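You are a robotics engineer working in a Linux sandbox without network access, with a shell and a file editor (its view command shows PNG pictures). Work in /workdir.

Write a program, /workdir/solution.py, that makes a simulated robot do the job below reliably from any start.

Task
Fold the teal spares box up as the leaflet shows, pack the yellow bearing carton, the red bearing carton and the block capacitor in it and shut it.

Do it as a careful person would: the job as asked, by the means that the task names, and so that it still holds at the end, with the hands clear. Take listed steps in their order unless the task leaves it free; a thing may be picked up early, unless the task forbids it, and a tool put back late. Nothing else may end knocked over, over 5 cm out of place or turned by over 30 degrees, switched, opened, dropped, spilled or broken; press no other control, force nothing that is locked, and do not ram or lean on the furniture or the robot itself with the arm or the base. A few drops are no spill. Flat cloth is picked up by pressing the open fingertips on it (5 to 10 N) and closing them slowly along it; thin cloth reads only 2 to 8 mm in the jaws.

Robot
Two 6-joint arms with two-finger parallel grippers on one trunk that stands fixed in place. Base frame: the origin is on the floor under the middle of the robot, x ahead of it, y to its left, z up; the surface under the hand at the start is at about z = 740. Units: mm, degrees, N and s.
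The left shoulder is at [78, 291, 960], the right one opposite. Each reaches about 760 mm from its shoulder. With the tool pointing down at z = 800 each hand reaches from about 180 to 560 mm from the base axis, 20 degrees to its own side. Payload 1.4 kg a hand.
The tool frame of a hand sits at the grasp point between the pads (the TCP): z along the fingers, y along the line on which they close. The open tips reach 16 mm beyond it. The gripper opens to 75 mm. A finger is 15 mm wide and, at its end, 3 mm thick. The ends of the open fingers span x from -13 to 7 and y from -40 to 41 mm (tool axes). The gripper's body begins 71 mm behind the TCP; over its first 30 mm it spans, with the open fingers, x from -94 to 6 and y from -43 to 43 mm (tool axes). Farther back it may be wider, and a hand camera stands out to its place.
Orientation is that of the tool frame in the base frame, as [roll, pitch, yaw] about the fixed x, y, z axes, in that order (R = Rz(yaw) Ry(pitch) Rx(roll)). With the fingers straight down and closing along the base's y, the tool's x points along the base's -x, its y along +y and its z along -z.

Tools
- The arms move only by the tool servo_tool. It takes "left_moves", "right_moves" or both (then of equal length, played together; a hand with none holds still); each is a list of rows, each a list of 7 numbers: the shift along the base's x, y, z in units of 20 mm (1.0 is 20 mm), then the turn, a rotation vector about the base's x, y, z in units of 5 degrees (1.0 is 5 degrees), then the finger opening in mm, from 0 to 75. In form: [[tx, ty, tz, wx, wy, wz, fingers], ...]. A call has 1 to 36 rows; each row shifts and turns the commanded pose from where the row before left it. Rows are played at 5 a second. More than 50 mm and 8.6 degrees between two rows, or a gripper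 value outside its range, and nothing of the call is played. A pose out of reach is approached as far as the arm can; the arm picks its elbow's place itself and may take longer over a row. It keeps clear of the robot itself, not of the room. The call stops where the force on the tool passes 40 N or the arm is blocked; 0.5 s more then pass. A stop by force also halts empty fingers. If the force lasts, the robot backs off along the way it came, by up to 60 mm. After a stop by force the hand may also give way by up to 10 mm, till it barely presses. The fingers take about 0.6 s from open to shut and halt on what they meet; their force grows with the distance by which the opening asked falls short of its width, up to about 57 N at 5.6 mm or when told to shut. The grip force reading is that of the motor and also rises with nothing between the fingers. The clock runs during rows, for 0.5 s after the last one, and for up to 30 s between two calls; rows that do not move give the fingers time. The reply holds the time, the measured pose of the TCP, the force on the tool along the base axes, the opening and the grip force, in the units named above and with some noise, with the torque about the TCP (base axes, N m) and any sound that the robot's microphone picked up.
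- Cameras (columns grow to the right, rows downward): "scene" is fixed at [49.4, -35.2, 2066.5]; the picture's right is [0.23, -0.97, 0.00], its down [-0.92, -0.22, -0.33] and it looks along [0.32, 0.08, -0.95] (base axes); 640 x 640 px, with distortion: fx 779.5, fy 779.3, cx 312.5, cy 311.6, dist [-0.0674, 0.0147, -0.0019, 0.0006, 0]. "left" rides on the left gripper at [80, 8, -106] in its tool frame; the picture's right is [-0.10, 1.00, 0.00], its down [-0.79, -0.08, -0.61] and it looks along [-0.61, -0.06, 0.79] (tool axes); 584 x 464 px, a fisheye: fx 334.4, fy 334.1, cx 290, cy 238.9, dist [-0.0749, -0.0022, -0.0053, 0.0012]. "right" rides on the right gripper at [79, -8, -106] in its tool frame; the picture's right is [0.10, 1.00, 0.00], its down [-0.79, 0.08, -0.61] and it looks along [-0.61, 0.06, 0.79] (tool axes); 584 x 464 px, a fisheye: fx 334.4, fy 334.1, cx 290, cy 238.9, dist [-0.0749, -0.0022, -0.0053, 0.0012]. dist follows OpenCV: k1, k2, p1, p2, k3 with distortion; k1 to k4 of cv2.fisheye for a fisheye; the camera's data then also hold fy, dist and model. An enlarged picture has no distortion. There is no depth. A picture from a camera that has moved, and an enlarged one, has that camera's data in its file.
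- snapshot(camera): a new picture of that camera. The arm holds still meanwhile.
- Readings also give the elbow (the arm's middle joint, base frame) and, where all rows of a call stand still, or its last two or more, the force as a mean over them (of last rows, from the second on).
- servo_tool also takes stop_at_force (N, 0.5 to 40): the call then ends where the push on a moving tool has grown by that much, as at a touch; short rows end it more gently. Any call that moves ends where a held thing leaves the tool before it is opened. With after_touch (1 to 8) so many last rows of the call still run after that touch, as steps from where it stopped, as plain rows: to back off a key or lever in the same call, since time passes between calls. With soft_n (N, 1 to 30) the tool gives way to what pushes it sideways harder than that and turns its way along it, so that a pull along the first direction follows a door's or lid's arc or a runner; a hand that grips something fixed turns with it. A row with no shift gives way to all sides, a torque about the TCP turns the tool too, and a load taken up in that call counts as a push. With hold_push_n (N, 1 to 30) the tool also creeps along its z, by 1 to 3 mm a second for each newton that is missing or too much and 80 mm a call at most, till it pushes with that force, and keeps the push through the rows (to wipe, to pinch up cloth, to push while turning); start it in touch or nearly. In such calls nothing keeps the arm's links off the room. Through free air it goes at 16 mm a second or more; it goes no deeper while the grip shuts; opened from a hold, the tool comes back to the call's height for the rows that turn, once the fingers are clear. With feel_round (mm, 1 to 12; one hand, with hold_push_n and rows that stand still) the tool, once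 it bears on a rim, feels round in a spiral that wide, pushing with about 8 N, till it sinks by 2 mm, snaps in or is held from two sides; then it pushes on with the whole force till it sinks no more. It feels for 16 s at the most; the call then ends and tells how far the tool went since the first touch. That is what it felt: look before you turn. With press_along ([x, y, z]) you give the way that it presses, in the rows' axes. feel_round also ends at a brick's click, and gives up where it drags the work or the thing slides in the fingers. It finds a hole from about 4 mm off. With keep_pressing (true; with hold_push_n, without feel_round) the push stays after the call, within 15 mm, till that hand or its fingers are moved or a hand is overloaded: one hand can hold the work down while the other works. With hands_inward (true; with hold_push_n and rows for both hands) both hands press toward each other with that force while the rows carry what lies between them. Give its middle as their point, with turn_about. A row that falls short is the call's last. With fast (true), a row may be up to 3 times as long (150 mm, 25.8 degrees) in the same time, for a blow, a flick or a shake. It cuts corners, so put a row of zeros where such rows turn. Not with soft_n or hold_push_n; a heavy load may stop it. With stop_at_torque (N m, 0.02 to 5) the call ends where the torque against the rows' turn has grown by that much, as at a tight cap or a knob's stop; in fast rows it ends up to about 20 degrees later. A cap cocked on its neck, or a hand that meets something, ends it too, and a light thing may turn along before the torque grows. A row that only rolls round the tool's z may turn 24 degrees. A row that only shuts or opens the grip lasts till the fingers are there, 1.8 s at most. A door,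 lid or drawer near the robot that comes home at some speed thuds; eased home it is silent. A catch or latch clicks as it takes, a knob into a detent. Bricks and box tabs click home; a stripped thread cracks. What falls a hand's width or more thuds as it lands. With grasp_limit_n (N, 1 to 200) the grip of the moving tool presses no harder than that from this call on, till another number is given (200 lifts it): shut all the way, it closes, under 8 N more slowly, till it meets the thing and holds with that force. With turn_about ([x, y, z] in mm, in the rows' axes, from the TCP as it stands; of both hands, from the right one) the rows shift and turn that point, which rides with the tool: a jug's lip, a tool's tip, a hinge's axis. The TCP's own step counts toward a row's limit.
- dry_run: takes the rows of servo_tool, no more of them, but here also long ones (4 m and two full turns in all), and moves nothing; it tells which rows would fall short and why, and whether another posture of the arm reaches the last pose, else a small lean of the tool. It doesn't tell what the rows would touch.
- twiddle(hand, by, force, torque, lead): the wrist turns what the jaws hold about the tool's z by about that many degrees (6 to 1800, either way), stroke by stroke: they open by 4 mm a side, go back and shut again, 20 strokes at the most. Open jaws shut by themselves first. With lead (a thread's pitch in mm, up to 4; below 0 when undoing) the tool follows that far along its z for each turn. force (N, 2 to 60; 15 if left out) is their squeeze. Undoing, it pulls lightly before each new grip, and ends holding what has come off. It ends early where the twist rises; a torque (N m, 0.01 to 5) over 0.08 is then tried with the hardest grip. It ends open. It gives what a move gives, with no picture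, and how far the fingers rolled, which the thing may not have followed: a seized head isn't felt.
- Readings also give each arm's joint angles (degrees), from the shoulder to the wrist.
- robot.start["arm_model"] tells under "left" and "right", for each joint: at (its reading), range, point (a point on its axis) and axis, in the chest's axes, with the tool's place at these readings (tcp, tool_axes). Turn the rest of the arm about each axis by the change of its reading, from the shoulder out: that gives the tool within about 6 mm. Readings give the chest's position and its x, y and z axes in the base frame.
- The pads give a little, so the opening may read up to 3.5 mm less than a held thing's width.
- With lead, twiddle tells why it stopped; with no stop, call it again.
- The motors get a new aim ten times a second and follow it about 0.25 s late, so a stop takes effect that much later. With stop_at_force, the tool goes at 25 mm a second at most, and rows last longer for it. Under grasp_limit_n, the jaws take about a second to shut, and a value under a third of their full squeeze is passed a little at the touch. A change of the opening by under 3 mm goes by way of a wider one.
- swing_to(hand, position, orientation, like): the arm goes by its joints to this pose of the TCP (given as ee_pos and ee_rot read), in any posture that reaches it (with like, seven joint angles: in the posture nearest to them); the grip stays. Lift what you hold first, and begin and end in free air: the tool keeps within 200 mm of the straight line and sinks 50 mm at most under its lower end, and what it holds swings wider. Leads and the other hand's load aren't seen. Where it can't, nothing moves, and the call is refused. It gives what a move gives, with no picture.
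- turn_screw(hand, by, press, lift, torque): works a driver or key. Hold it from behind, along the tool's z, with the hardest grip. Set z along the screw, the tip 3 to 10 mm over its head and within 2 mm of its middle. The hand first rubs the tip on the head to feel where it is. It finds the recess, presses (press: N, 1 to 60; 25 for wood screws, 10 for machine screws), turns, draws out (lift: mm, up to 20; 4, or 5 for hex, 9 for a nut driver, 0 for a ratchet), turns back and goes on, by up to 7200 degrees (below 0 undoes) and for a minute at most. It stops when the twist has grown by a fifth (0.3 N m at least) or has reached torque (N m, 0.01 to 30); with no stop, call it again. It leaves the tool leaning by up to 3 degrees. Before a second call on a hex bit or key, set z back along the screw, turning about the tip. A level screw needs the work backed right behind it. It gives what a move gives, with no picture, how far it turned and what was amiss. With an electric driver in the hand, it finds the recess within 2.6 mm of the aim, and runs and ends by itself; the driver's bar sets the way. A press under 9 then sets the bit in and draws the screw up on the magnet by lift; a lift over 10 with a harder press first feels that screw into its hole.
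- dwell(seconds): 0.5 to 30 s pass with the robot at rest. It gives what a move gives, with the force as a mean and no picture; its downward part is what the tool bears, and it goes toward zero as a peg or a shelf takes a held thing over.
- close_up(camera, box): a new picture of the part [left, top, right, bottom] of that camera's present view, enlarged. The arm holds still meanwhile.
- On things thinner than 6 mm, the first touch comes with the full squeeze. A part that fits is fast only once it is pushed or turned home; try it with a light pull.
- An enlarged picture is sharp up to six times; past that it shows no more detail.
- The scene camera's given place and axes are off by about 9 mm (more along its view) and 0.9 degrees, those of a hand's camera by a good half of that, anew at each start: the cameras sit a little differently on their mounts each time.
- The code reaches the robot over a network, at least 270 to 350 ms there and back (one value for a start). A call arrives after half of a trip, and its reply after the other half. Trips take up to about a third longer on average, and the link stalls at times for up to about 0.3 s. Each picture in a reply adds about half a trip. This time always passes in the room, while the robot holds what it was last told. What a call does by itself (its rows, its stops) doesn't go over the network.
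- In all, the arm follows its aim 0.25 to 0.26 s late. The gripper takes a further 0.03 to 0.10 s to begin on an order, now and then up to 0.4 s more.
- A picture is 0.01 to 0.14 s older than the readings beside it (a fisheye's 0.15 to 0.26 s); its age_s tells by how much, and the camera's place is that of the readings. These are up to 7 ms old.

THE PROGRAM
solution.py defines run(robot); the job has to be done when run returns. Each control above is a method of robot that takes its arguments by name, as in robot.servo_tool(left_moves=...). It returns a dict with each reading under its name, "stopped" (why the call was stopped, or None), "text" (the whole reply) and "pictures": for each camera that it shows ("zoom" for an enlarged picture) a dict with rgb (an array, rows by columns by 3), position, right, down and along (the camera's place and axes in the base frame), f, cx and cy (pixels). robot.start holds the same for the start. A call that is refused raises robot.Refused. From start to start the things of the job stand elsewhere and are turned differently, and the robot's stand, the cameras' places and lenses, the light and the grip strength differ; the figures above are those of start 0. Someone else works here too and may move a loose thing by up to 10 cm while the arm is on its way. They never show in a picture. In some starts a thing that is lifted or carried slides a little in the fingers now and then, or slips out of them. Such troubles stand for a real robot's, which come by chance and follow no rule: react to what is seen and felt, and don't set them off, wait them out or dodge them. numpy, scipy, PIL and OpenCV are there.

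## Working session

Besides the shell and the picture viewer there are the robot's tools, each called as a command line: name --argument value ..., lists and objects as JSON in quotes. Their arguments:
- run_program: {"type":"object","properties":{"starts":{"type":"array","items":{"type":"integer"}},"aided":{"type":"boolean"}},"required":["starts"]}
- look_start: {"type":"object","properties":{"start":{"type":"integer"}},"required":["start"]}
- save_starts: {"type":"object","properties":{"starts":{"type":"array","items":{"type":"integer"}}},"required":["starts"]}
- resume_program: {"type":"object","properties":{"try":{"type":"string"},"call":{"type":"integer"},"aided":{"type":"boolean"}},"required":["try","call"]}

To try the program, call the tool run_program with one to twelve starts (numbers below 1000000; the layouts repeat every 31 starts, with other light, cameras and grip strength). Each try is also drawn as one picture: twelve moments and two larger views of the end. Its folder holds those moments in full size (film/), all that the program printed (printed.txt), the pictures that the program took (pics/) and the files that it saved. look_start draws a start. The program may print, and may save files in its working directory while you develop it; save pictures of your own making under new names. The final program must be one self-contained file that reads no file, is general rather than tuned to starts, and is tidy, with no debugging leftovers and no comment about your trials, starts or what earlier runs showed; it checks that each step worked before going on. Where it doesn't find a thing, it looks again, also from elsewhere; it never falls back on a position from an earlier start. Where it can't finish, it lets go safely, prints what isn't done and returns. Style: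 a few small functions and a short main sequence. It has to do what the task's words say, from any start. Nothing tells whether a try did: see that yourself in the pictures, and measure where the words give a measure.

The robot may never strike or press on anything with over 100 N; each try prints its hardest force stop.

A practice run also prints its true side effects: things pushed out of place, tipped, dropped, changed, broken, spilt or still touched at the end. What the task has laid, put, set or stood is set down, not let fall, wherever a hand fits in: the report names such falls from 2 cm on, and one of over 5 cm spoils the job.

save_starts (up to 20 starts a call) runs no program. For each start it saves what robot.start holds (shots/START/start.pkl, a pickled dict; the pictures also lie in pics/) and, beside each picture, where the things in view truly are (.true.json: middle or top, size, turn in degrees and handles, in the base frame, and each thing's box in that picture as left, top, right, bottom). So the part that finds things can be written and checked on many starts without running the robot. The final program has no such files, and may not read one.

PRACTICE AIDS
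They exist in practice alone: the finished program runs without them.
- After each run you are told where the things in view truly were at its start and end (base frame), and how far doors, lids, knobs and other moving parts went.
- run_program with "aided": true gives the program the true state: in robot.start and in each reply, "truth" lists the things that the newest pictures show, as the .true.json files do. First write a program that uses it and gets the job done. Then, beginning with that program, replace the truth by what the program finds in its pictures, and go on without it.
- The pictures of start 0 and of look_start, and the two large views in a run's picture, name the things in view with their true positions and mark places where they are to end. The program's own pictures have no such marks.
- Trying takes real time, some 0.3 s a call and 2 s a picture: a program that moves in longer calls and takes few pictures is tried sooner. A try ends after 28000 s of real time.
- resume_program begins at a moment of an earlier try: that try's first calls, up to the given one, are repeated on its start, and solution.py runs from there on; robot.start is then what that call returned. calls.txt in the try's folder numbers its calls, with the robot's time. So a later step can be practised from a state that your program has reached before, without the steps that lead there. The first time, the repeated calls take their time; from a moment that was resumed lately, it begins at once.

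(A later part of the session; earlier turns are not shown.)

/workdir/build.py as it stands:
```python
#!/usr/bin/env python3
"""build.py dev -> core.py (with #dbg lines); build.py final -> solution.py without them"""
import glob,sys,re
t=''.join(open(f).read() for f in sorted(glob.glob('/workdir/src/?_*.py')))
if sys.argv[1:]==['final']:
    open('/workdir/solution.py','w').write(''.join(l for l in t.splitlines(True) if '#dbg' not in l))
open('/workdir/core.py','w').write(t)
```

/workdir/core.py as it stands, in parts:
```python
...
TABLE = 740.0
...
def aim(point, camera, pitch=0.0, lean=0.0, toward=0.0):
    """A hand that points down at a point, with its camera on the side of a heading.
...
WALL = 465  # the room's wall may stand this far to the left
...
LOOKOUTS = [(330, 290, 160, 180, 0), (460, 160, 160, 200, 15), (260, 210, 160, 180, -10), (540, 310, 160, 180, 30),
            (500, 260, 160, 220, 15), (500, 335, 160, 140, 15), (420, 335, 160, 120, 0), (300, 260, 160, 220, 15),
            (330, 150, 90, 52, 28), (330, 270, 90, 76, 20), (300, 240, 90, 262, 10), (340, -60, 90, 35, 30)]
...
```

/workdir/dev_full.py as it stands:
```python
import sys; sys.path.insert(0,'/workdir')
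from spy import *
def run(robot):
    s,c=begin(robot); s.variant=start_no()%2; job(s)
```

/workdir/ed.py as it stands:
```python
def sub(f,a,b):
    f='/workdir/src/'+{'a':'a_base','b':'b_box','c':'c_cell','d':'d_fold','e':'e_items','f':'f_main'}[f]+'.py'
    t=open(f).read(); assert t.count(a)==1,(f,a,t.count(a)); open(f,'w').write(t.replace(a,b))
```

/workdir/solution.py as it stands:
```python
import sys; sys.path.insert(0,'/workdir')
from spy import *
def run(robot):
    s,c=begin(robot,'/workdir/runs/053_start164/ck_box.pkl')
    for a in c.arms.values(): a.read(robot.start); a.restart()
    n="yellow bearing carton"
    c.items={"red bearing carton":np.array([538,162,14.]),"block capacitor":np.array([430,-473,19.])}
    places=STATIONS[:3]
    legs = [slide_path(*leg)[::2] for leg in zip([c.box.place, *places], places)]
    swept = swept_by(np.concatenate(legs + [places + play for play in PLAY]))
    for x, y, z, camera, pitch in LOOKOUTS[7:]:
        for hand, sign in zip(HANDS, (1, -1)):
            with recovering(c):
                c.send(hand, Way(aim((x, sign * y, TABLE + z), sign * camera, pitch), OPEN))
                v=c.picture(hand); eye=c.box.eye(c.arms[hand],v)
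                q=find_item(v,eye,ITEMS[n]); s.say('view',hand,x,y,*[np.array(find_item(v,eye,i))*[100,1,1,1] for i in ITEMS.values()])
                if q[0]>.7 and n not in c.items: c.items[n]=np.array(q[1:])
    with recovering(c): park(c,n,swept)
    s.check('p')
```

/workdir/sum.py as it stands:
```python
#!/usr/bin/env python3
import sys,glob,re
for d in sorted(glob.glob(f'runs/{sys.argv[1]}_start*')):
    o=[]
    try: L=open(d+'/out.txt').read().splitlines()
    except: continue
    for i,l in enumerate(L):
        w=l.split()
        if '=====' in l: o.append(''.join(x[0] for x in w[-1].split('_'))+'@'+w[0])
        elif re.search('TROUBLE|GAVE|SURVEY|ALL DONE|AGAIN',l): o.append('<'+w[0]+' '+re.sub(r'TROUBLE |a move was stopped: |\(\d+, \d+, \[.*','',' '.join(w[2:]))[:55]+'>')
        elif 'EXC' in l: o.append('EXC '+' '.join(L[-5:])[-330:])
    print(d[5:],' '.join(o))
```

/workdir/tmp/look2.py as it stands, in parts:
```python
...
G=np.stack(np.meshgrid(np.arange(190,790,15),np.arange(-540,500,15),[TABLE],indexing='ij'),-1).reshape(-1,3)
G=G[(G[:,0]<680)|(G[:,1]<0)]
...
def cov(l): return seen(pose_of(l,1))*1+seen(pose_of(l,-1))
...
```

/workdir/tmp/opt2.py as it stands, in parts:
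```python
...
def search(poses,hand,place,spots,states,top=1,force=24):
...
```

```bash
cd /workdir; python3 - <<'E'
from ed import sub
sub('e','(500, 335, 160, 140, 15), (420, 335, 160, 120, 0)','(500, 360, 160, 140, 15), (420, 410, 160, 120, 0)')
sub('e','aim((x, sign * y, TABLE + height)','aim((x, min(sign * y, WALL - 125), TABLE + height)')
E
./build.py; cd tmp; cat > look3.py <<'E'
from look2 import *
import look2
look2.pose_of=lambda l,sign: aim((l[0],min(sign*l[1],340),TABLE+l[2]),sign*l[3],l[4])
t=sum(look2.cov(l) for l in LOOKOUTS); print(np.mean(t>0))
for x in np.unique(G[:,0])[::-3]:
    k=G[:,0]==x; d=dict(zip(G[k,1],t[k])); print(int(x),''.join(str(d.get(y,' ')) for y in np.arange(-540,500,15)[::-1]))
E
python3 look3.py; cd ..; python3 - <<'E'
# disturbances seen so far: jumps of true item places between two spots without our touching
import glob,re
for d in sorted(glob.glob('/workdir/runs/0[345]*_start*/out.txt')):
    last={}; closed=False
    for l in open(d):
        m=re.search(r'(spot|first) (\w+).*\[(-?\d+) (-?\d+) (\d+) -?\d+ \d+\]$',l.strip())
        if re.search(r' w(3\d|4\d) ',l) and 'e[' in l: closed=True
        if m:
            p=tuple(map(int,m.groups()[2:4])); k=m.group(2)
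            if k in last and not last[k][1][0]:
                dd=((p[0]-last[k][0][0])**2+(p[1]-last[k][0][1])**2)**.5
                if 15<dd<105: print(d[14:27],l.split()[0],k,last[k][0],p,round(dd))
            last[k]=(p,[False]); cur=k
        if re.search(r' w(3\d|4\d) ',l) and last: last[cur][1][0]=True
E
```

```text
033_start53/o 345 block (287, -333) (239, -315) 51
037_start53/o 337 block (287, -333) (239, -315) 51
041_start127/ 361 yellow (547, 215) (482, 260) 79
041_start134/ 320 red (472, 277) (544, 259) 74
051_start148/ 25 block (492, -229) (502, -315) 87Traceback (most recent call last):
  File "/workdir/tmp/look3.py", line 1, in <module>
    from look2 import *
  File "/workdir/tmp/look2.py", line 5, in <module>
    pic={**json.load(open(d+'000_right.json')),'rgb':cv2.imread(d+'000_right.png')[...,::-1]}
                     ~~~~^^^^^^^^^^^^^^^^^^^^
FileNotFoundError: [Errno 2] No such file or directory: '/workdir/runs/042_start139/pics/000_right.json'
```

```bash
cd /workdir/tmp; sed -i 's#runs/042_start139#runs/052_start170#' look2.py; python3 look3.py; df -h /workdir | tail -1
```

```text
0.9828259172521467
775                                   000111111111100000000000011111111111
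730                                   001111111111232111111111033322221110
685                                   211222122334443332211112234444433320
640 3333444433211112334443223332222222221123222224443332211122233433333321
595 3333333344333333345444333332222222233311223334433433333333322333333221
550 2234433322333333333343333222222222222222234444454553333322122222211111
505 0123333333334545444444433343222432111222222234443446564433322233222211
460 1233444444334565656544443221223312232233334444554445455444444444332222
415 3322223444444343556554332433333442322445333335554454332234443322233322
370 3332211224434454334464334454334321333445554435545434222122112343333332
325 2222333223344455566543234544332344423355453333455434343444344432222210
280 3333333333223444244444345544544444444543333324455433443344444433322111
235 2222222222223233444433322233343334432221111233344443333433332222111111
190 1122222222221223343322322222112221111111111133334454333311222111111111
/dev/vda        252G  3.0G   79G   4% /
```

```bash
cd /workdir; ./build.py; cp dev_full.py solution.py; sed -i "s/print(d\[5:\],' '.join(o))/print(d[5:],' '.join(o)[:520])/" sum.py
```

```text
(no output)
```

run_program --starts '[167,169,171,172,174,175,176,177,178,185,189,212]' --aided true

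```text
start 167: the program ran to its end; ended at 930 s after 416 calls; force stops 0; side effects: none; picture: runs/057_start167/film.png
truly, at the start (base frame, mm): teal spares box middle [463.0, 41.0, 741.0], turned -120.0 degrees; bearing carton middle [507.0, 311.0, 748.0], turned 147.0 degrees; teal spares box inside top [465.0, 40.0, 743.0], turned -120.0 degrees; bearing carton middle [501.0, 194.0, 748.0], turned -38.0 degrees; block capacitor middle [284.0, -86.0, 750.0], turned -68.0 degrees; teal spares box right front ear middle [329.0, 3.0, 741.0], turned to -0.0 degrees (shut 90.0, open 0.0); teal spares box right side middle [413.0, -46.0, 741.0], turned to -0.0 degrees (shut 90.0, open 0.0); teal spares box left front ear middle [430.0, 177.0, 741.0], turned to -0.0 degrees (shut 90.0, open 0.0); teal spares box inner wall middle [334.0, 117.0, 741.0], turned to 0.0 degrees (shut 90.0, open 0.0); teal spares box right back ear middle [495.0, -94.0, 741.0], turned to 0.0 degrees (shut 90.0, open 0.0); teal spares box wall top middle [357.0, 103.0, 741.0], turned to -0.0 degrees (shut 90.0, open 0.0); teal spares box front wall middle [381.0, 89.0, 741.0], turned to -0.0 degrees (shut 90.0, open 0.0); teal spares box left side middle [514.0, 128.0, 741.0], turned to -0.0 degrees (shut 90.0, open 0.0); teal spares box back wall middle [546.0, -7.0, 741.0], turned to -0.0 degrees (shut 90.0, open 0.0); teal spares box right lid wing middle [581.0, -132.0, 741.0], turned to 0.0 degrees (shut 90.0, open 0.0); teal spares box lid middle [624.0, -53.0, 741.0], turned to 0.0 degrees (shut 90.0, open 0.0)
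truly, at the end (base frame, mm): teal spares box middle [371.0, 78.0, 741.0], turned -176.0 degrees; bearing carton middle [397.0, 96.0, 751.0], turned -86.0 degrees; teal spares box wall top middle [367.0, 146.0, 790.0], turned to 84.6 degrees (shut 90.0, open 0.0); teal spares box front wall middle [366.0, 149.0, 766.0], turned to 89.4 degrees (shut 90.0, open 0.0); teal spares box inner wall middle [367.0, 142.0, 766.0], turned to 94.5 degrees (shut 90.0, open 0.0); teal spares box left front ear middle [414.0, 149.0, 766.0], turned to 89.6 degrees (shut 90.0, open 0.0); teal spares box lid middle [372.0, 71.0, 788.0], turned to 94.2 degrees (shut 90.0, open 0.0); teal spares box right side middle [295.0, 72.0, 766.0], turned to 89.5 degrees (shut 90.0, open 0.0); teal spares box right lid wing middle [301.0, 68.0, 769.0], turned to 92.2 degrees (shut 90.0, open 0.0); teal spares box left side middle [448.0, 83.0, 766.0], turned to 89.5 degrees (shut 90.0, open 0.0); teal spares box left lid wing middle [443.0, 78.0, 769.0], turned to 92.4 degrees (shut 90.0, open 0.0); teal spares box right back ear middle [327.0, 6.0, 766.0], turned to 89.4 degrees (shut 90.0, open 0.0); teal spares box back wall middle [376.0, 5.0, 766.0], turned to 87.5 degrees (shut 90.0, open 0.0); teal spares box left back ear middle [426.0, 13.0, 766.0], turned to 89.4 degrees (shut 90.0, open 0.0); box leaflet middle [750.0, 293.0, 873.0], turned -88.0 degrees
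truly, parts that move: teal spares box right front ear turns from 90 (shut) to 0 (open) degrees: -0 at the start, -19.3 to 155.8 on the way, 89.6 at the end; teal spares box right side turns from 90 (shut) to 0 (open) degrees: -0 at the start, -0.1 to 143 on the way, 89.5 at the end; teal spares box left front ear turns from 90 (shut) to 0 (open) degrees: -0 at the start, -20.5 to 155.2 on the way, 89.6 at the end; teal spares box inner wall turns from 90 (shut) to 0 (open) degrees: 0 at the start, 0 to 111.2 on the way, 94.5 at the end; teal spares box right back ear turns from 90 (shut) to 0 (open) degrees: 0 at the start, -17.9 to 155.4 on the way, 89.4 at the end; teal spares box wall top turns from 90 (shut) to 0 (open) degrees: -0 at the start, -0.2 to 95.5 on the way, 84.6 at the end; teal spares box front wall turns from 90 (shut) to 0 (open) degrees: -0 at the start, -1 to 90.7 on the way, 89.4 at the end; teal spares box left side turns from 90 (shut) to 0 (open) degrees: -0 at the start, -0.1 to 143.5 on the way, 89.5 at the end

start 169: the program ran to its end; ended at 927 s after 420 calls; force stops 0; side effects: none; picture: runs/057_start169/film.png
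truly, at the start (base frame, mm): teal spares box middle [415.0, -161.0, 741.0], turned -137.0 degrees; bearing carton middle [527.0, 192.0, 748.0], turned -44.0 degrees; teal spares box inside top [416.0, -162.0, 743.0], turned -137.0 degrees; bearing carton middle [427.0, 266.0, 748.0], turned 34.0 degrees; block capacitor middle [395.0, -395.0, 750.0], turned -140.0 degrees; teal spares box right side middle [341.0, -230.0, 741.0], turned to -0.0 degrees (shut 90.0, open 0.0); teal spares box right front ear middle [275.0, -158.0, 741.0], turned to -0.0 degrees (shut 90.0, open 0.0); teal spares box right back ear middle [406.0, -299.0, 741.0], turned to 0.0 degrees (shut 90.0, open 0.0); teal spares box inner wall middle [312.0, -51.0, 741.0], turned to 0.0 degrees (shut 90.0, open 0.0); teal spares box front wall middle [349.0, -91.0, 741.0], turned to -0.0 degrees (shut 90.0, open 0.0); teal spares box left front ear middle [422.0, -21.0, 741.0], turned to -0.0 degrees (shut 90.0, open 0.0); teal spares box wall top middle [331.0, -71.0, 741.0], turned to -0.0 degrees (shut 90.0, open 0.0); teal spares box back wall middle [480.0, -231.0, 741.0], turned to -0.0 degrees (shut 90.0, open 0.0); teal spares box right lid wing middle [478.0, -361.0, 741.0], turned to 0.0 degrees (shut 90.0, open 0.0); teal spares box left side middle [488.0, -92.0, 741.0], turned to -0.0 degrees (shut 90.0, open 0.0); teal spares box lid middle [542.0, -297.0, 741.0], turned to 0.0 degrees (shut 90.0, open 0.0)
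truly, at the end (base frame, mm): teal spares box middle [346.0, 95.0, 741.0], turned -174.0 degrees; teal spares box wall top middle [338.0, 163.0, 790.0], turned to 88.7 degrees (shut 90.0, open 0.0); teal spares box front wall middle [338.0, 166.0, 766.0], turned to 89.4 degrees (shut 90.0, open 0.0); teal spares box inner wall middle [339.0, 159.0, 766.0], turned to 90.4 degrees (shut 90.0, open 0.0); teal spares box left front ear middle [386.0, 168.0, 766.0], turned to 89.6 degrees (shut 90.0, open 0.0); teal spares box lid middle [347.0, 88.0, 787.0], turned to 94.4 degrees (shut 90.0, open 0.0); teal spares box right side middle [270.0, 87.0, 766.0], turned to 89.6 degrees (shut 90.0, open 0.0); teal spares box right lid wing middle [276.0, 83.0, 769.0], turned to 92.4 degrees (shut 90.0, open 0.0); teal spares box left side middle [422.0, 103.0, 766.0], turned to 89.6 degrees (shut 90.0, open 0.0); teal spares box right back ear middle [304.0, 22.0, 766.0], turned to 89.4 degrees (shut 90.0, open 0.0); teal spares box back wall middle [354.0, 23.0, 766.0], turned to 87.5 degrees (shut 90.0, open 0.0); teal spares box left back ear middle [403.0, 32.0, 766.0], turned to 89.4 degrees (shut 90.0, open 0.0); box leaflet middle [759.0, 232.0, 873.0], turned -89.0 degrees
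truly, parts that move: teal spares box right side turns from 90 (shut) to 0 (open) degrees: -0 at the start, -0 to 143.7 on the way, 89.6 at the end; teal spares box right front ear turns from 90 (shut) to 0 (open) degrees: -0 at the start, -21.2 to 155.5 on the way, 89.6 at the end; teal spares box right back ear turns from 90 (shut) to 0 (open) degrees: 0 at the start, -19.4 to 155.4 on the way, 89.4 at the end; teal spares box inner wall turns from 90 (shut) to 0 (open) degrees: 0 at the start, 0 to 111.1 on the way, 90.4 at the end; teal spares box front wall turns from 90 (shut) to 0 (open) degrees: -0 at the start, -1.5 to 90.6 on the way, 89.4 at the end; teal spares box left front ear turns from 90 (shut) to 0 (open) degrees: -0 at the start, -27.9 to 154.4 on the way, 89.6 at the end; teal spares box wall top turns from 90 (shut) to 0 (open) degrees: -0 at the start, -0.3 to 97.3 on the way, 88.7 at the end; teal spares box back wall turns from 90 (shut) to 0 (open) degrees: -0 at the start, -3.9 to 90.5 on the way, 87.5 at the end

start 171: the program ran to its end; ended at 967 s after 445 calls; force stops 1, the hardest at 40 N; side effects: none; picture: runs/057_start171/film.png
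truly, at the start (base frame, mm): teal spares box middle [327.0, -21.0, 741.0], turned -102.0 degrees; bearing carton middle [244.0, 212.0, 748.0], turned 69.0 degrees; teal spares box inside top [329.0, -22.0, 743.0], turned -102.0 degrees; bearing carton middle [434.0, 222.0, 748.0], turned 39.0 degrees; block capacitor middle [376.0, -274.0, 750.0], turned 95.0 degrees; teal spares box right side middle [306.0, -120.0, 741.0], turned to -0.0 degrees (shut 90.0, open 0.0); teal spares box right back ear middle [399.0, -140.0, 741.0], turned to 0.0 degrees (shut 90.0, open 0.0); teal spares box back wall middle [421.0, -42.0, 741.0], turned to -0.0 degrees (shut 90.0, open 0.0); teal spares box right front ear middle [211.0, -99.0, 741.0], turned to -0.0 degrees (shut 90.0, open 0.0); teal spares box left side middle [349.0, 77.0, 741.0], turned to -0.0 degrees (shut 90.0, open 0.0); teal spares box front wall middle [234.0, -1.0, 741.0], turned to -0.0 degrees (shut 90.0, open 0.0); teal spares box left front ear middle [253.0, 98.0, 741.0], turned to -0.0 degrees (shut 90.0, open 0.0); teal spares box wall top middle [207.0, 5.0, 741.0], turned to -0.0 degrees (shut 90.0, open 0.0); teal spares box left back ear middle [442.0, 57.0, 741.0], turned to 0.0 degrees (shut 90.0, open 0.0); teal spares box inner wall middle [181.0, 11.0, 741.0], turned to 0.0 degrees (shut 90.0, open 0.0); teal spares box right lid wing middle [493.0, -149.0, 741.0], turned to 0.0 degrees (shut 90.0, open 0.0)
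truly, at the end (base frame, mm): teal spares box middle [353.0, 67.0, 741.0], turned -178.0 degrees; teal spares box inside top [353.0, 65.0, 743.0], turned -178.0 degrees; teal spares box wall top middle [351.0, 135.0, 790.0], turned to 89.1 degrees (shut 90.0, open 0.0); teal spares box front wall middle [351.0, 139.0, 766.0], turned to 89.4 degrees (shut 90.0, open 0.0); teal spares box inner wall middle [351.0, 131.0, 766.0], turned to 90.1 degrees (shut 90.0, open 0.0); teal spares box right front ear middle [304.0, 134.0, 766.0], turned to 89.6 degrees (shut 90.0, open 0.0); teal spares box lid flap middle [351.0, 127.0, 766.0], turned to 85.4 degrees (shut 90.0, open 0.0); teal spares box left front ear middle [399.0, 136.0, 766.0], turned to 89.6 degrees (shut 90.0, open 0.0); teal spares box lid middle [353.0, 60.0, 787.0], turned to 94.3 degrees (shut 90.0, open 0.0); teal spares box right side middle [276.0, 64.0, 766.0], turned to 89.5 degrees (shut 90.0, open 0.0); teal spares box right lid wing middle [281.0, 60.0, 769.0], turned to 90.3 degrees (shut 90.0, open 0.0); teal spares box left side middle [430.0, 69.0, 766.0], turned to 89.5 degrees (shut 90.0, open 0.0); teal spares box left lid wing middle [425.0, 64.0, 769.0], turned to 90.7 degrees (shut 90.0, open 0.0); teal spares box right back ear middle [305.0, -3.0, 766.0], turned to 89.4 degrees (shut 90.0, open 0.0); teal spares box back wall middle [355.0, -6.0, 766.0], turned to 87.5 degrees (shut 90.0, open 0.0); teal spares box left back ear middle [405.0, 0.0, 766.0], turned to 89.4 degrees (shut 90.0, open 0.0)
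truly, parts that move: teal spares box right side turns from 90 (shut) to 0 (open) degrees: -0 at the start, -0 to 143.2 on the way, 89.5 at the end; teal spares box right back ear turns from 90 (shut) to 0 (open) degrees: 0 at the start, -17.3 to 155.9 on the way, 89.4 at the end; teal spares box back wall turns from 90 (shut) to 0 (open) degrees: -0 at the start, -0.7 to 90.5 on the way, 87.5 at the end; teal spares box right front ear turns from 90 (shut) to 0 (open) degrees: -0 at the start, -19.9 to 154.9 on the way, 89.6 at the end; teal spares box left side turns from 90 (shut) to 0 (open) degrees: -0 at the start, -0.1 to 144.5 on the way, 89.5 at the end; teal spares box front wall turns from 90 (shut) to 0 (open) degrees: -0 at the start, -3.3 to 90.7 on the way, 89.4 at the end; teal spares box left front ear turns from 90 (shut) to 0 (open) degrees: -0 at the start, -23.3 to 155.6 on the way, 89.6 at the end; teal spares box wall top turns from 90 (shut) to 0 (open) degrees: -0 at the start, -0.2 to 97.6 on the way, 89.1 at the end

start 172: the program ran to its end; ended at 936 s after 417 calls; force stops 0; side effects: none; picture: runs/057_start172/film.png
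truly, at the start (base frame, mm): teal spares box middle [419.0, -137.0, 741.0], turned -111.0 degrees; bearing carton middle [489.0, 119.0, 748.0], turned 22.0 degrees; teal spares box inside top [421.0, -137.0, 743.0], turned -111.0 degrees; bearing carton middle [559.0, 155.0, 748.0], turned -96.0 degrees; block capacitor middle [615.0, -359.0, 750.0], turned -142.0 degrees; teal spares box left front ear middle [364.0, -8.0, 741.0], turned to -0.0 degrees (shut 90.0, open 0.0); teal spares box right front ear middle [293.0, -196.0, 741.0], turned to -0.0 degrees (shut 90.0, open 0.0); teal spares box front wall middle [330.0, -103.0, 741.0], turned to -0.0 degrees (shut 90.0, open 0.0); teal spares box wall top middle [304.0, -93.0, 741.0], turned to -0.0 degrees (shut 90.0, open 0.0); teal spares box inner wall middle [279.0, -83.0, 741.0], turned to 0.0 degrees (shut 90.0, open 0.0); teal spares box left side middle [455.0, -42.0, 741.0], turned to -0.0 degrees (shut 90.0, open 0.0); teal spares box right side middle [384.0, -231.0, 741.0], turned to -0.0 degrees (shut 90.0, open 0.0); teal spares box right back ear middle [473.0, -264.0, 741.0], turned to 0.0 degrees (shut 90.0, open 0.0); teal spares box back wall middle [509.0, -171.0, 741.0], turned to -0.0 degrees (shut 90.0, open 0.0); teal spares box left back ear middle [544.0, -76.0, 741.0], turned to 0.0 degrees (shut 90.0, open 0.0); teal spares box right lid wing middle [564.0, -288.0, 741.0], turned to 0.0 degrees (shut 90.0, open 0.0)
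truly, at the end (base frame, mm): teal spares box middle [366.0, 89.0, 741.0], turned -175.0 degrees; bearing carton middle [334.0, 103.0, 751.0], turned 5.0 degrees; teal spares box inside top [366.0, 88.0, 743.0], turned -175.0 degrees; teal spares box wall top middle [360.0, 158.0, 790.0], turned to 90.0 degrees (shut 90.0, open 0.0); teal spares box front wall middle [360.0, 161.0, 766.0], turned to 89.4 degrees (shut 90.0, open 0.0); teal spares box right front ear middle [313.0, 154.0, 766.0], turned to 89.6 degrees (shut 90.0, open 0.0); teal spares box inner wall middle [360.0, 154.0, 766.0], turned to 89.2 degrees (shut 90.0, open 0.0); teal spares box lid flap middle [360.0, 149.0, 766.0], turned to 85.6 degrees (shut 90.0, open 0.0); teal spares box lid middle [366.0, 82.0, 788.0], turned to 94.1 degrees (shut 90.0, open 0.0); teal spares box right side middle [289.0, 83.0, 766.0], turned to 89.6 degrees (shut 90.0, open 0.0); teal spares box right lid wing middle [296.0, 79.0, 770.0], turned to 94.3 degrees (shut 90.0, open 0.0); teal spares box left lid wing middle [437.0, 91.0, 770.0], turned to 93.6 degrees (shut 90.0, open 0.0); teal spares box left side middle [442.0, 96.0, 766.0], turned to 89.5 degrees (shut 90.0, open 0.0); teal spares box right back ear middle [322.0, 17.0, 766.0], turned to 89.4 degrees (shut 90.0, open 0.0); teal spares box back wall middle [372.0, 17.0, 766.0], turned to 87.5 degrees (shut 90.0, open 0.0); teal spares box left back ear middle [421.0, 25.0, 766.0], turned to 89.4 degrees (shut 90.0, open 0.0)
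truly, parts that move: teal spares box left front ear turns from 90 (shut) to 0 (open) degrees: -0 at the start, -25.1 to 154.4 on the way, 89.6 at the end; teal spares box right front ear turns from 90 (shut) to 0 (open) degrees: -0 at the start, -19.4 to 155.3 on the way, 89.6 at the end; teal spares box front wall turns from 90 (shut) to 0 (open) degrees: -0 at the start, -0.1 to 90.6 on the way, 89.4 at the end; teal spares box wall top turns from 90 (shut) to 0 (open) degrees: -0 at the start, -0.3 to 97.7 on the way, 90 at the end; teal spares box inner wall turns from 90 (shut) to 0 (open) degrees: 0 at the start, 0 to 111 on the way, 89.2 at the end; teal spares box left side turns from 90 (shut) to 0 (open) degrees: -0 at the start, -0 to 145.2 on the way, 89.5 at the end; teal spares box right side turns from 90 (shut) to 0 (open) degrees: -0 at the start, -0 to 143 on the way, 89.6 at the end; teal spares box right back ear turns from 90 (shut) to 0 (open) degrees: 0 at the start, -18.9 to 155.6 on the way, 89.4 at the end

start 174: the program ran to its end; ended at 958 s after 434 calls; force stops 0; side effects: none; picture: runs/057_start174/film.png
truly, at the start (base frame, mm): teal spares box middle [427.0, -17.0, 741.0], turned -36.0 degrees; bearing carton middle [607.0, 349.0, 748.0], turned -123.0 degrees; teal spares box inside top [428.0, -16.0, 743.0], turned -36.0 degrees; bearing carton middle [432.0, 289.0, 748.0], turned 74.0 degrees; block capacitor middle [571.0, -163.0, 750.0], turned 87.0 degrees; teal spares box wall top middle [356.0, -117.0, 741.0], turned to -0.0 degrees (shut 90.0, open 0.0); teal spares box inner wall middle [340.0, -139.0, 741.0], turned to 0.0 degrees (shut 90.0, open 0.0); teal spares box front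 wall middle [372.0, -95.0, 741.0], turned to -0.0 degrees (shut 90.0, open 0.0); teal spares box left front ear middle [289.0, -38.0, 741.0], turned to -0.0 degrees (shut 90.0, open 0.0); teal spares box left back ear middle [401.0, 119.0, 741.0], turned to 0.0 degrees (shut 90.0, open 0.0); teal spares box left lid wing middle [464.0, 189.0, 741.0], turned to 0.0 degrees (shut 90.0, open 0.0); teal spares box right front ear middle [453.0, -155.0, 741.0], turned to -0.0 degrees (shut 90.0, open 0.0); teal spares box left side middle [346.0, 41.0, 741.0], turned to -0.0 degrees (shut 90.0, open 0.0); teal spares box right side middle [509.0, -76.0, 741.0], turned to -0.0 degrees (shut 90.0, open 0.0); teal spares box back wall middle [483.0, 61.0, 741.0], turned to -0.0 degrees (shut 90.0, open 0.0); teal spares box lid middle [536.0, 134.0, 741.0], turned to 0.0 degrees (shut 90.0, open 0.0)
truly, at the end (base frame, mm): teal spares box middle [366.0, 84.0, 741.0], turned -174.0 degrees; bearing carton middle [334.0, 104.0, 751.0], turned 99.0 degrees; bearing carton middle [395.0, 106.0, 751.0], turned 97.0 degrees; teal spares box wall top middle [358.0, 153.0, 790.0], turned to 90.0 degrees (shut 90.0, open 0.0); teal spares box front wall middle [358.0, 156.0, 766.0], turned to 89.4 degrees (shut 90.0, open 0.0); teal spares box inner wall middle [359.0, 149.0, 766.0], turned to 89.1 degrees (shut 90.0, open 0.0); teal spares box lid flap middle [359.0, 144.0, 768.0], turned to 86.3 degrees (shut 90.0, open 0.0); teal spares box left front ear middle [406.0, 158.0, 766.0], turned to 89.6 degrees (shut 90.0, open 0.0); teal spares box lid middle [367.0, 77.0, 789.0], turned to 93.3 degrees (shut 90.0, open 0.0); teal spares box right lid wing middle [296.0, 72.0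, 770.0], turned to 92.4 degrees (shut 90.0, open 0.0); teal spares box right side middle [290.0, 76.0, 766.0], turned to 89.4 degrees (shut 90.0, open 0.0); teal spares box left lid wing middle [437.0, 88.0, 770.0], turned to 92.6 degrees (shut 90.0, open 0.0); teal spares box left side middle [442.0, 93.0, 766.0], turned to 89.3 degrees (shut 90.0, open 0.0); teal spares box right back ear middle [324.0, 11.0, 766.0], turned to 89.4 degrees (shut 90.0, open 0.0); teal spares box back wall middle [374.0, 12.0, 766.0], turned to 87.4 degrees (shut 90.0, open 0.0); teal spares box left back ear middle [423.0, 22.0, 766.0], turned to 89.4 degrees (shut 90.0, open 0.0)
truly, parts that move: teal spares box wall top turns from 90 (shut) to 0 (open) degrees: -0 at the start, -0.3 to 97.6 on the way, 90 at the end; teal spares box inner wall turns from 90 (shut) to 0 (open) degrees: 0 at the start, 0 to 110.4 on the way, 89.1 at the end; teal spares box front wall turns from 90 (shut) to 0 (open) degrees: -0 at the start, -2 to 90.7 on the way, 89.4 at the end; teal spares box left front ear turns from 90 (shut) to 0 (open) degrees: -0 at the start, -25.1 to 151.4 on the way, 89.6 at the end; teal spares box left back ear turns from 90 (shut) to 0 (open) degrees: 0 at the start, -25.1 to 154.6 on the way, 89.4 at the end; teal spares box left lid wing turns from 90 (shut) to 0 (open) degrees: 0 at the start, 0 to 172 on the way, 92.6 at the end; teal spares box right front ear turns from 90 (shut) to 0 (open) degrees: -0 at the start, -15 to 154.9 on the way, 89.6 at the end; teal spares box left side turns from 90 (shut) to 0 (open) degrees: -0 at the start, -0.1 to 145.2 on the way, 89.3 at the end

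start 175: the program ran to its end; ended at 607 s after 275 calls; force stops 1, the hardest at 40 N; side effects: none; picture: runs/057_start175/film.png
truly, at the start (base frame, mm): teal spares box middle [403.0, -59.0, 741.0], turned 139.0 degrees; bearing carton middle [419.0, 452.0, 748.0], turned -101.0 degrees; teal spares box inside top [402.0, -60.0, 743.0], turned 139.0 degrees; bearing carton middle [552.0, 269.0, 748.0], turned 132.0 degrees; block capacitor middle [418.0, -336.0, 750.0], turned 151.0 degrees; teal spares box right front ear middle [391.0, 80.0, 741.0], turned to -0.0 degrees (shut 90.0, open 0.0); teal spares box right side middle [327.0, 7.0, 741.0], turned to -0.0 degrees (shut 90.0, open 0.0); teal spares box inner wall middle [501.0, 54.0, 741.0], turned to 0.0 degrees (shut 90.0, open 0.0); teal spares box wall top middle [483.0, 34.0, 741.0], turned to -0.0 degrees (shut 90.0, open 0.0); teal spares box front wall middle [465.0, 13.0, 741.0], turned to -0.0 degrees (shut 90.0, open 0.0); teal spares box left lid wing middle [347.0, -261.0, 741.0], turned to 0.0 degrees (shut 90.0, open 0.0); teal spares box lid flap middle [224.0, -265.0, 741.0], turned to 0.0 degrees (shut 90.0, open 0.0); teal spares box right back ear middle [264.0, -65.0, 741.0], turned to 0.0 degrees (shut 90.0, open 0.0); teal spares box lid middle [281.0, -200.0, 741.0], turned to 0.0 degrees (shut 90.0, open 0.0); teal spares box left back ear middle [416.0, -197.0, 741.0], turned to 0.0 degrees (shut 90.0, open 0.0); teal spares box left front ear middle [543.0, -51.0, 741.0], turned to -0.0 degrees (shut 90.0, open 0.0)
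truly, at the end (base frame, mm): teal spares box middle [364.0, 42.0, 741.0], turned -170.0 degrees; bearing carton middle [419.0, 452.0, 748.0], turned -101.0 degrees; teal spares box inside top [364.0, 41.0, 743.0], turned -170.0 degrees; bearing carton middle [552.0, 269.0, 748.0], turned 132.0 degrees; block capacitor middle [553.0, -368.0, 750.0], turned 80.0 degrees; teal spares box lid flap middle [411.0, -226.0, 742.0], turned to 0.3 degrees (shut 90.0, open 0.0); teal spares box wall top middle [346.0, 144.0, 782.0], turned to 4.6 degrees (shut 90.0, open 0.0); teal spares box inner wall middle [349.0, 129.0, 802.0], turned to 78.0 degrees (shut 90.0, open 0.0); teal spares box right lid wing middle [308.0, -160.0, 742.0], turned to 0.4 degrees (shut 90.0, open 0.0); teal spares box lid middle [396.0, -141.0, 741.0], turned to -0.0 degrees (shut 90.0, open 0.0); teal spares box front wall middle [349.0, 128.0, 761.0], turned to 52.0 degrees (shut 90.0, open 0.0); teal spares box left front ear middle [400.0, 117.0, 767.0], turned to 91.8 degrees (shut 90.0, open 0.0); teal spares box right front ear middle [304.0, 100.0, 768.0], turned to 91.7 degrees (shut 90.0, open 0.0); teal spares box left lid wing middle [486.0, -128.0, 742.0], turned to 0.3 degrees (shut 90.0, open 0.0); teal spares box right back ear middle [325.0, -35.0, 768.0], turned to 87.9 degrees (shut 90.0, open 0.0); teal spares box back wall middle [381.0, -52.0, 741.0], turned to 0.0 degrees (shut 90.0, open 0.0)
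truly, parts that move: teal spares box right front ear turns from 90 (shut) to 0 (open) degrees: -0 at the start, -14 to 155.4 on the way, 91.7 at the end; teal spares box right side turns from 90 (shut) to 0 (open) degrees: -0 at the start, -0 to 141.3 on the way, 84.6 at the end; teal spares box inner wall turns from 90 (shut) to 0 (open) degrees: 0 at the start, 0 to 132.4 on the way, 78 at the end; teal spares box wall top turns from 90 (shut) to 0 (open) degrees: -0 at the start, -0.2 to 16.9 on the way, 4.6 at the end; teal spares box front wall turns from 90 (shut) to 0 (open) degrees: -0 at the start, -3 to 90.6 on the way, 52 at the end; teal spares box left lid wing turns from 90 (shut) to 0 (open) degrees: 0 at the start, 0 to 0.5 on the way, 0.3 at the end; teal spares box lid flap turns from 90 (shut) to 0 (open) degrees: 0 at the start, 0 to 0.3 on the way, 0.3 at the end; teal spares box right back ear turns from 90 (shut) to 0 (open) degrees: 0 at the start, -14 to 155.3 on the way, 87.9 at the end

start 176: the program ran to its end; ended at 1018 s after 467 calls; force stops 0; side effects: none; picture: runs/057_start176/film.png
truly, at the start (base frame, mm): teal spares box middle [295.0, 31.0, 741.0], turned -78.0 degrees; bearing carton middle [273.0, 284.0, 748.0], turned 56.0 degrees; teal spares box inside top [296.0, 31.0, 743.0], turned -78.0 degrees; bearing carton middle [428.0, 211.0, 748.0], turned -165.0 degrees; block capacitor middle [531.0, -145.0, 750.0], turned -129.0 degrees; teal spares box left back ear middle [368.0, 148.0, 741.0], turned to 0.0 degrees (shut 90.0, open 0.0); teal spares box right side middle [315.0, -68.0, 741.0], turned to -0.0 degrees (shut 90.0, open 0.0); teal spares box left side middle [274.0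, 129.0, 741.0], turned to -0.0 degrees (shut 90.0, open 0.0); teal spares box right front ear middle [220.0, -88.0, 741.0], turned to -0.0 degrees (shut 90.0, open 0.0); teal spares box front wall middle [201.0, 11.0, 741.0], turned to -0.0 degrees (shut 90.0, open 0.0); teal spares box left lid wing middle [462.0, 157.0, 741.0], turned to 0.0 degrees (shut 90.0, open 0.0); teal spares box wall top middle [174.0, 6.0, 741.0], turned to -0.0 degrees (shut 90.0, open 0.0); teal spares box right back ear middle [408.0, -48.0, 741.0], turned to 0.0 degrees (shut 90.0, open 0.0); teal spares box inner wall middle [148.0, 0.0, 741.0], turned to 0.0 degrees (shut 90.0, open 0.0); teal spares box back wall middle [389.0, 50.0, 741.0], turned to -0.0 degrees (shut 90.0, open 0.0); teal spares box left front ear middle [179.0, 109.0, 741.0], turned to -0.0 degrees (shut 90.0, open 0.0)
truly, at the end (base frame, mm): teal spares box middle [367.0, 95.0, 741.0], turned -177.0 degrees; teal spares box inside top [367.0, 93.0, 743.0], turned -177.0 degrees; bearing carton middle [399.0, 112.0, 751.0], turned -176.0 degrees; teal spares box wall top middle [363.0, 163.0, 790.0], turned to 88.5 degrees (shut 90.0, open 0.0); teal spares box front wall middle [363.0, 166.0, 766.0], turned to 89.4 degrees (shut 90.0, open 0.0); teal spares box inner wall middle [363.0, 159.0, 766.0], turned to 90.7 degrees (shut 90.0, open 0.0); teal spares box left front ear middle [411.0, 166.0, 766.0], turned to 89.6 degrees (shut 90.0, open 0.0); teal spares box lid middle [368.0, 88.0, 789.0], turned to 92.9 degrees (shut 90.0, open 0.0); teal spares box right lid wing middle [296.0, 86.0, 771.0], turned to 91.8 degrees (shut 90.0, open 0.0); teal spares box right side middle [290.0, 90.0, 766.0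], turned to 89.3 degrees (shut 90.0, open 0.0); teal spares box left lid wing middle [438.0, 95.0, 771.0], turned to 92.7 degrees (shut 90.0, open 0.0); teal spares box left side middle [444.0, 99.0, 766.0], turned to 89.3 degrees (shut 90.0, open 0.0); teal spares box right back ear middle [322.0, 23.0, 766.0], turned to 89.4 degrees (shut 90.0, open 0.0); teal spares box back wall middle [371.0, 22.0, 766.0], turned to 87.4 degrees (shut 90.0, open 0.0); teal spares box left back ear middle [421.0, 29.0, 766.0], turned to 89.4 degrees (shut 90.0, open 0.0); box leaflet middle [678.0, 330.0, 873.0], turned -89.0 degrees
truly, parts that move: teal spares box left back ear turns from 90 (shut) to 0 (open) degrees: 0 at the start, -19.3 to 153.5 on the way, 89.4 at the end; teal spares box right side turns from 90 (shut) to 0 (open) degrees: -0 at the start, -0.1 to 143.1 on the way, 89.3 at the end; teal spares box left side turns from 90 (shut) to 0 (open) degrees: -0 at the start, -0 to 143.1 on the way, 89.3 at the end; teal spares box right front ear turns from 90 (shut) to 0 (open) degrees: -0 at the start, -19.5 to 155.3 on the way, 89.6 at the end; teal spares box front wall turns from 90 (shut) to 0 (open) degrees: -0 at the start, -2 to 90.7 on the way, 89.4 at the end; teal spares box left lid wing turns from 90 (shut) to 0 (open) degrees: 0 at the start, 0 to 172 on the way, 92.7 at the end; teal spares box wall top turns from 90 (shut) to 0 (open) degrees: -0 at the start, -0.2 to 97.6 on the way, 88.5 at the end; teal spares box right back ear turns from 90 (shut) to 0 (open) degrees: 0 at the start, -18.3 to 155.4 on the way, 89.4 at the end

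start 177: the program ran to its end; ended at 950 s after 423 calls; force stops 1, the hardest at 40 N; side effects: none; picture: runs/057_start177/film.png
truly, at the start (base frame, mm): teal spares box middle [483.0, 2.0, 741.0], turned -157.0 degrees; bearing carton middle [335.0, 324.0, 748.0], turned 118.0 degrees; teal spares box inside top [484.0, 0.0, 743.0], turned -157.0 degrees; bearing carton middle [542.0, 443.0, 748.0], turned -41.0 degrees; block capacitor middle [280.0, -210.0, 750.0], turned 137.0 degrees; teal spares box right side middle [391.0, -38.0, 741.0], turned to -0.0 degrees (shut 90.0, open 0.0); teal spares box right back ear middle [428.0, -125.0, 741.0], turned to 0.0 degrees (shut 90.0, open 0.0); teal spares box right front ear middle [353.0, 52.0, 741.0], turned to -0.0 degrees (shut 90.0, open 0.0); teal spares box back wall middle [521.0, -87.0, 741.0], turned to -0.0 degrees (shut 90.0, open 0.0); teal spares box front wall middle [446.0, 90.0, 741.0], turned to -0.0 degrees (shut 90.0, open 0.0); teal spares box right lid wing middle [474.0, -208.0, 741.0], turned to 0.0 degrees (shut 90.0, open 0.0); teal spares box wall top middle [435.0, 115.0, 741.0], turned to -0.0 degrees (shut 90.0, open 0.0); teal spares box inner wall middle [425.0, 140.0, 741.0], turned to 0.0 degrees (shut 90.0, open 0.0); teal spares box lid middle [556.0, -170.0, 741.0], turned to 0.0 degrees (shut 90.0, open 0.0); teal spares box left side middle [576.0, 41.0, 741.0], turned to -0.0 degrees (shut 90.0, open 0.0); teal spares box left back ear middle [613.0, -47.0, 741.0], turned to 0.0 degrees (shut 90.0, open 0.0)
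truly, at the end (base frame, mm): teal spares box middle [358.0, 74.0, 741.0], turned -176.0 degrees; bearing carton middle [327.0, 87.0, 751.0], turned 5.0 degrees; teal spares box wall top middle [354.0, 143.0, 789.0], turned to 91.1 degrees (shut 90.0, open 0.0); teal spares box front wall middle [354.0, 146.0, 766.0], turned to 89.4 degrees (shut 90.0, open 0.0); teal spares box inner wall middle [354.0, 139.0, 766.0], turned to 88.1 degrees (shut 90.0, open 0.0); teal spares box lid flap middle [354.0, 134.0, 766.0], turned to 85.5 degrees (shut 90.0, open 0.0); teal spares box lid middle [359.0, 67.0, 788.0], turned to 94.1 degrees (shut 90.0, open 0.0); teal spares box right side middle [282.0, 69.0, 766.0], turned to 89.5 degrees (shut 90.0, open 0.0); teal spares box right lid wing middle [287.0, 65.0, 769.0], turned to 92.0 degrees (shut 90.0, open 0.0); teal spares box left side middle [435.0, 79.0, 766.0], turned to 89.5 degrees (shut 90.0, open 0.0); teal spares box left lid wing middle [430.0, 74.0, 769.0], turned to 93.0 degrees (shut 90.0, open 0.0); teal spares box right back ear middle [313.0, 3.0, 766.0], turned to 89.4 degrees (shut 90.0, open 0.0); teal spares box back wall middle [363.0, 2.0, 766.0], turned to 87.5 degrees (shut 90.0, open 0.0); teal spares box left back ear middle [412.0, 9.0, 766.0], turned to 89.4 degrees (shut 90.0, open 0.0); box leaflet middle [723.0, 302.0, 873.0], turned -92.0 degrees
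truly, parts that move: teal spares box right side turns from 90 (shut) to 0 (open) degrees: -0 at the start, -0 to 142.6 on the way, 89.5 at the end; teal spares box right back ear turns from 90 (shut) to 0 (open) degrees: 0 at the start, -16.7 to 155.2 on the way, 89.4 at the end; teal spares box right front ear turns from 90 (shut) to 0 (open) degrees: -0 at the start, -18.3 to 155.7 on the way, 89.6 at the end; teal spares box back wall turns from 90 (shut) to 0 (open) degrees: -0 at the start, -1.5 to 90.5 on the way, 87.5 at the end; teal spares box front wall turns from 90 (shut) to 0 (open) degrees: -0 at the start, -3.3 to 90.6 on the way, 89.4 at the end; teal spares box right lid wing turns from 90 (shut) to 0 (open) degrees: 0 at the start, 0 to 171.4 on the way, 92 at the end; teal spares box wall top turns from 90 (shut) to 0 (open) degrees: -0 at the start, -0.3 to 97.4 on the way, 91.1 at the end; teal spares box inner wall turns from 90 (shut) to 0 (open) degrees: 0 at the start, 0 to 111.1 on the way, 88.1 at the end

start 178: the program ran to its end; ended at 992 s after 436 calls; force stops 0; side effects: none; picture: runs/057_start178/film.png
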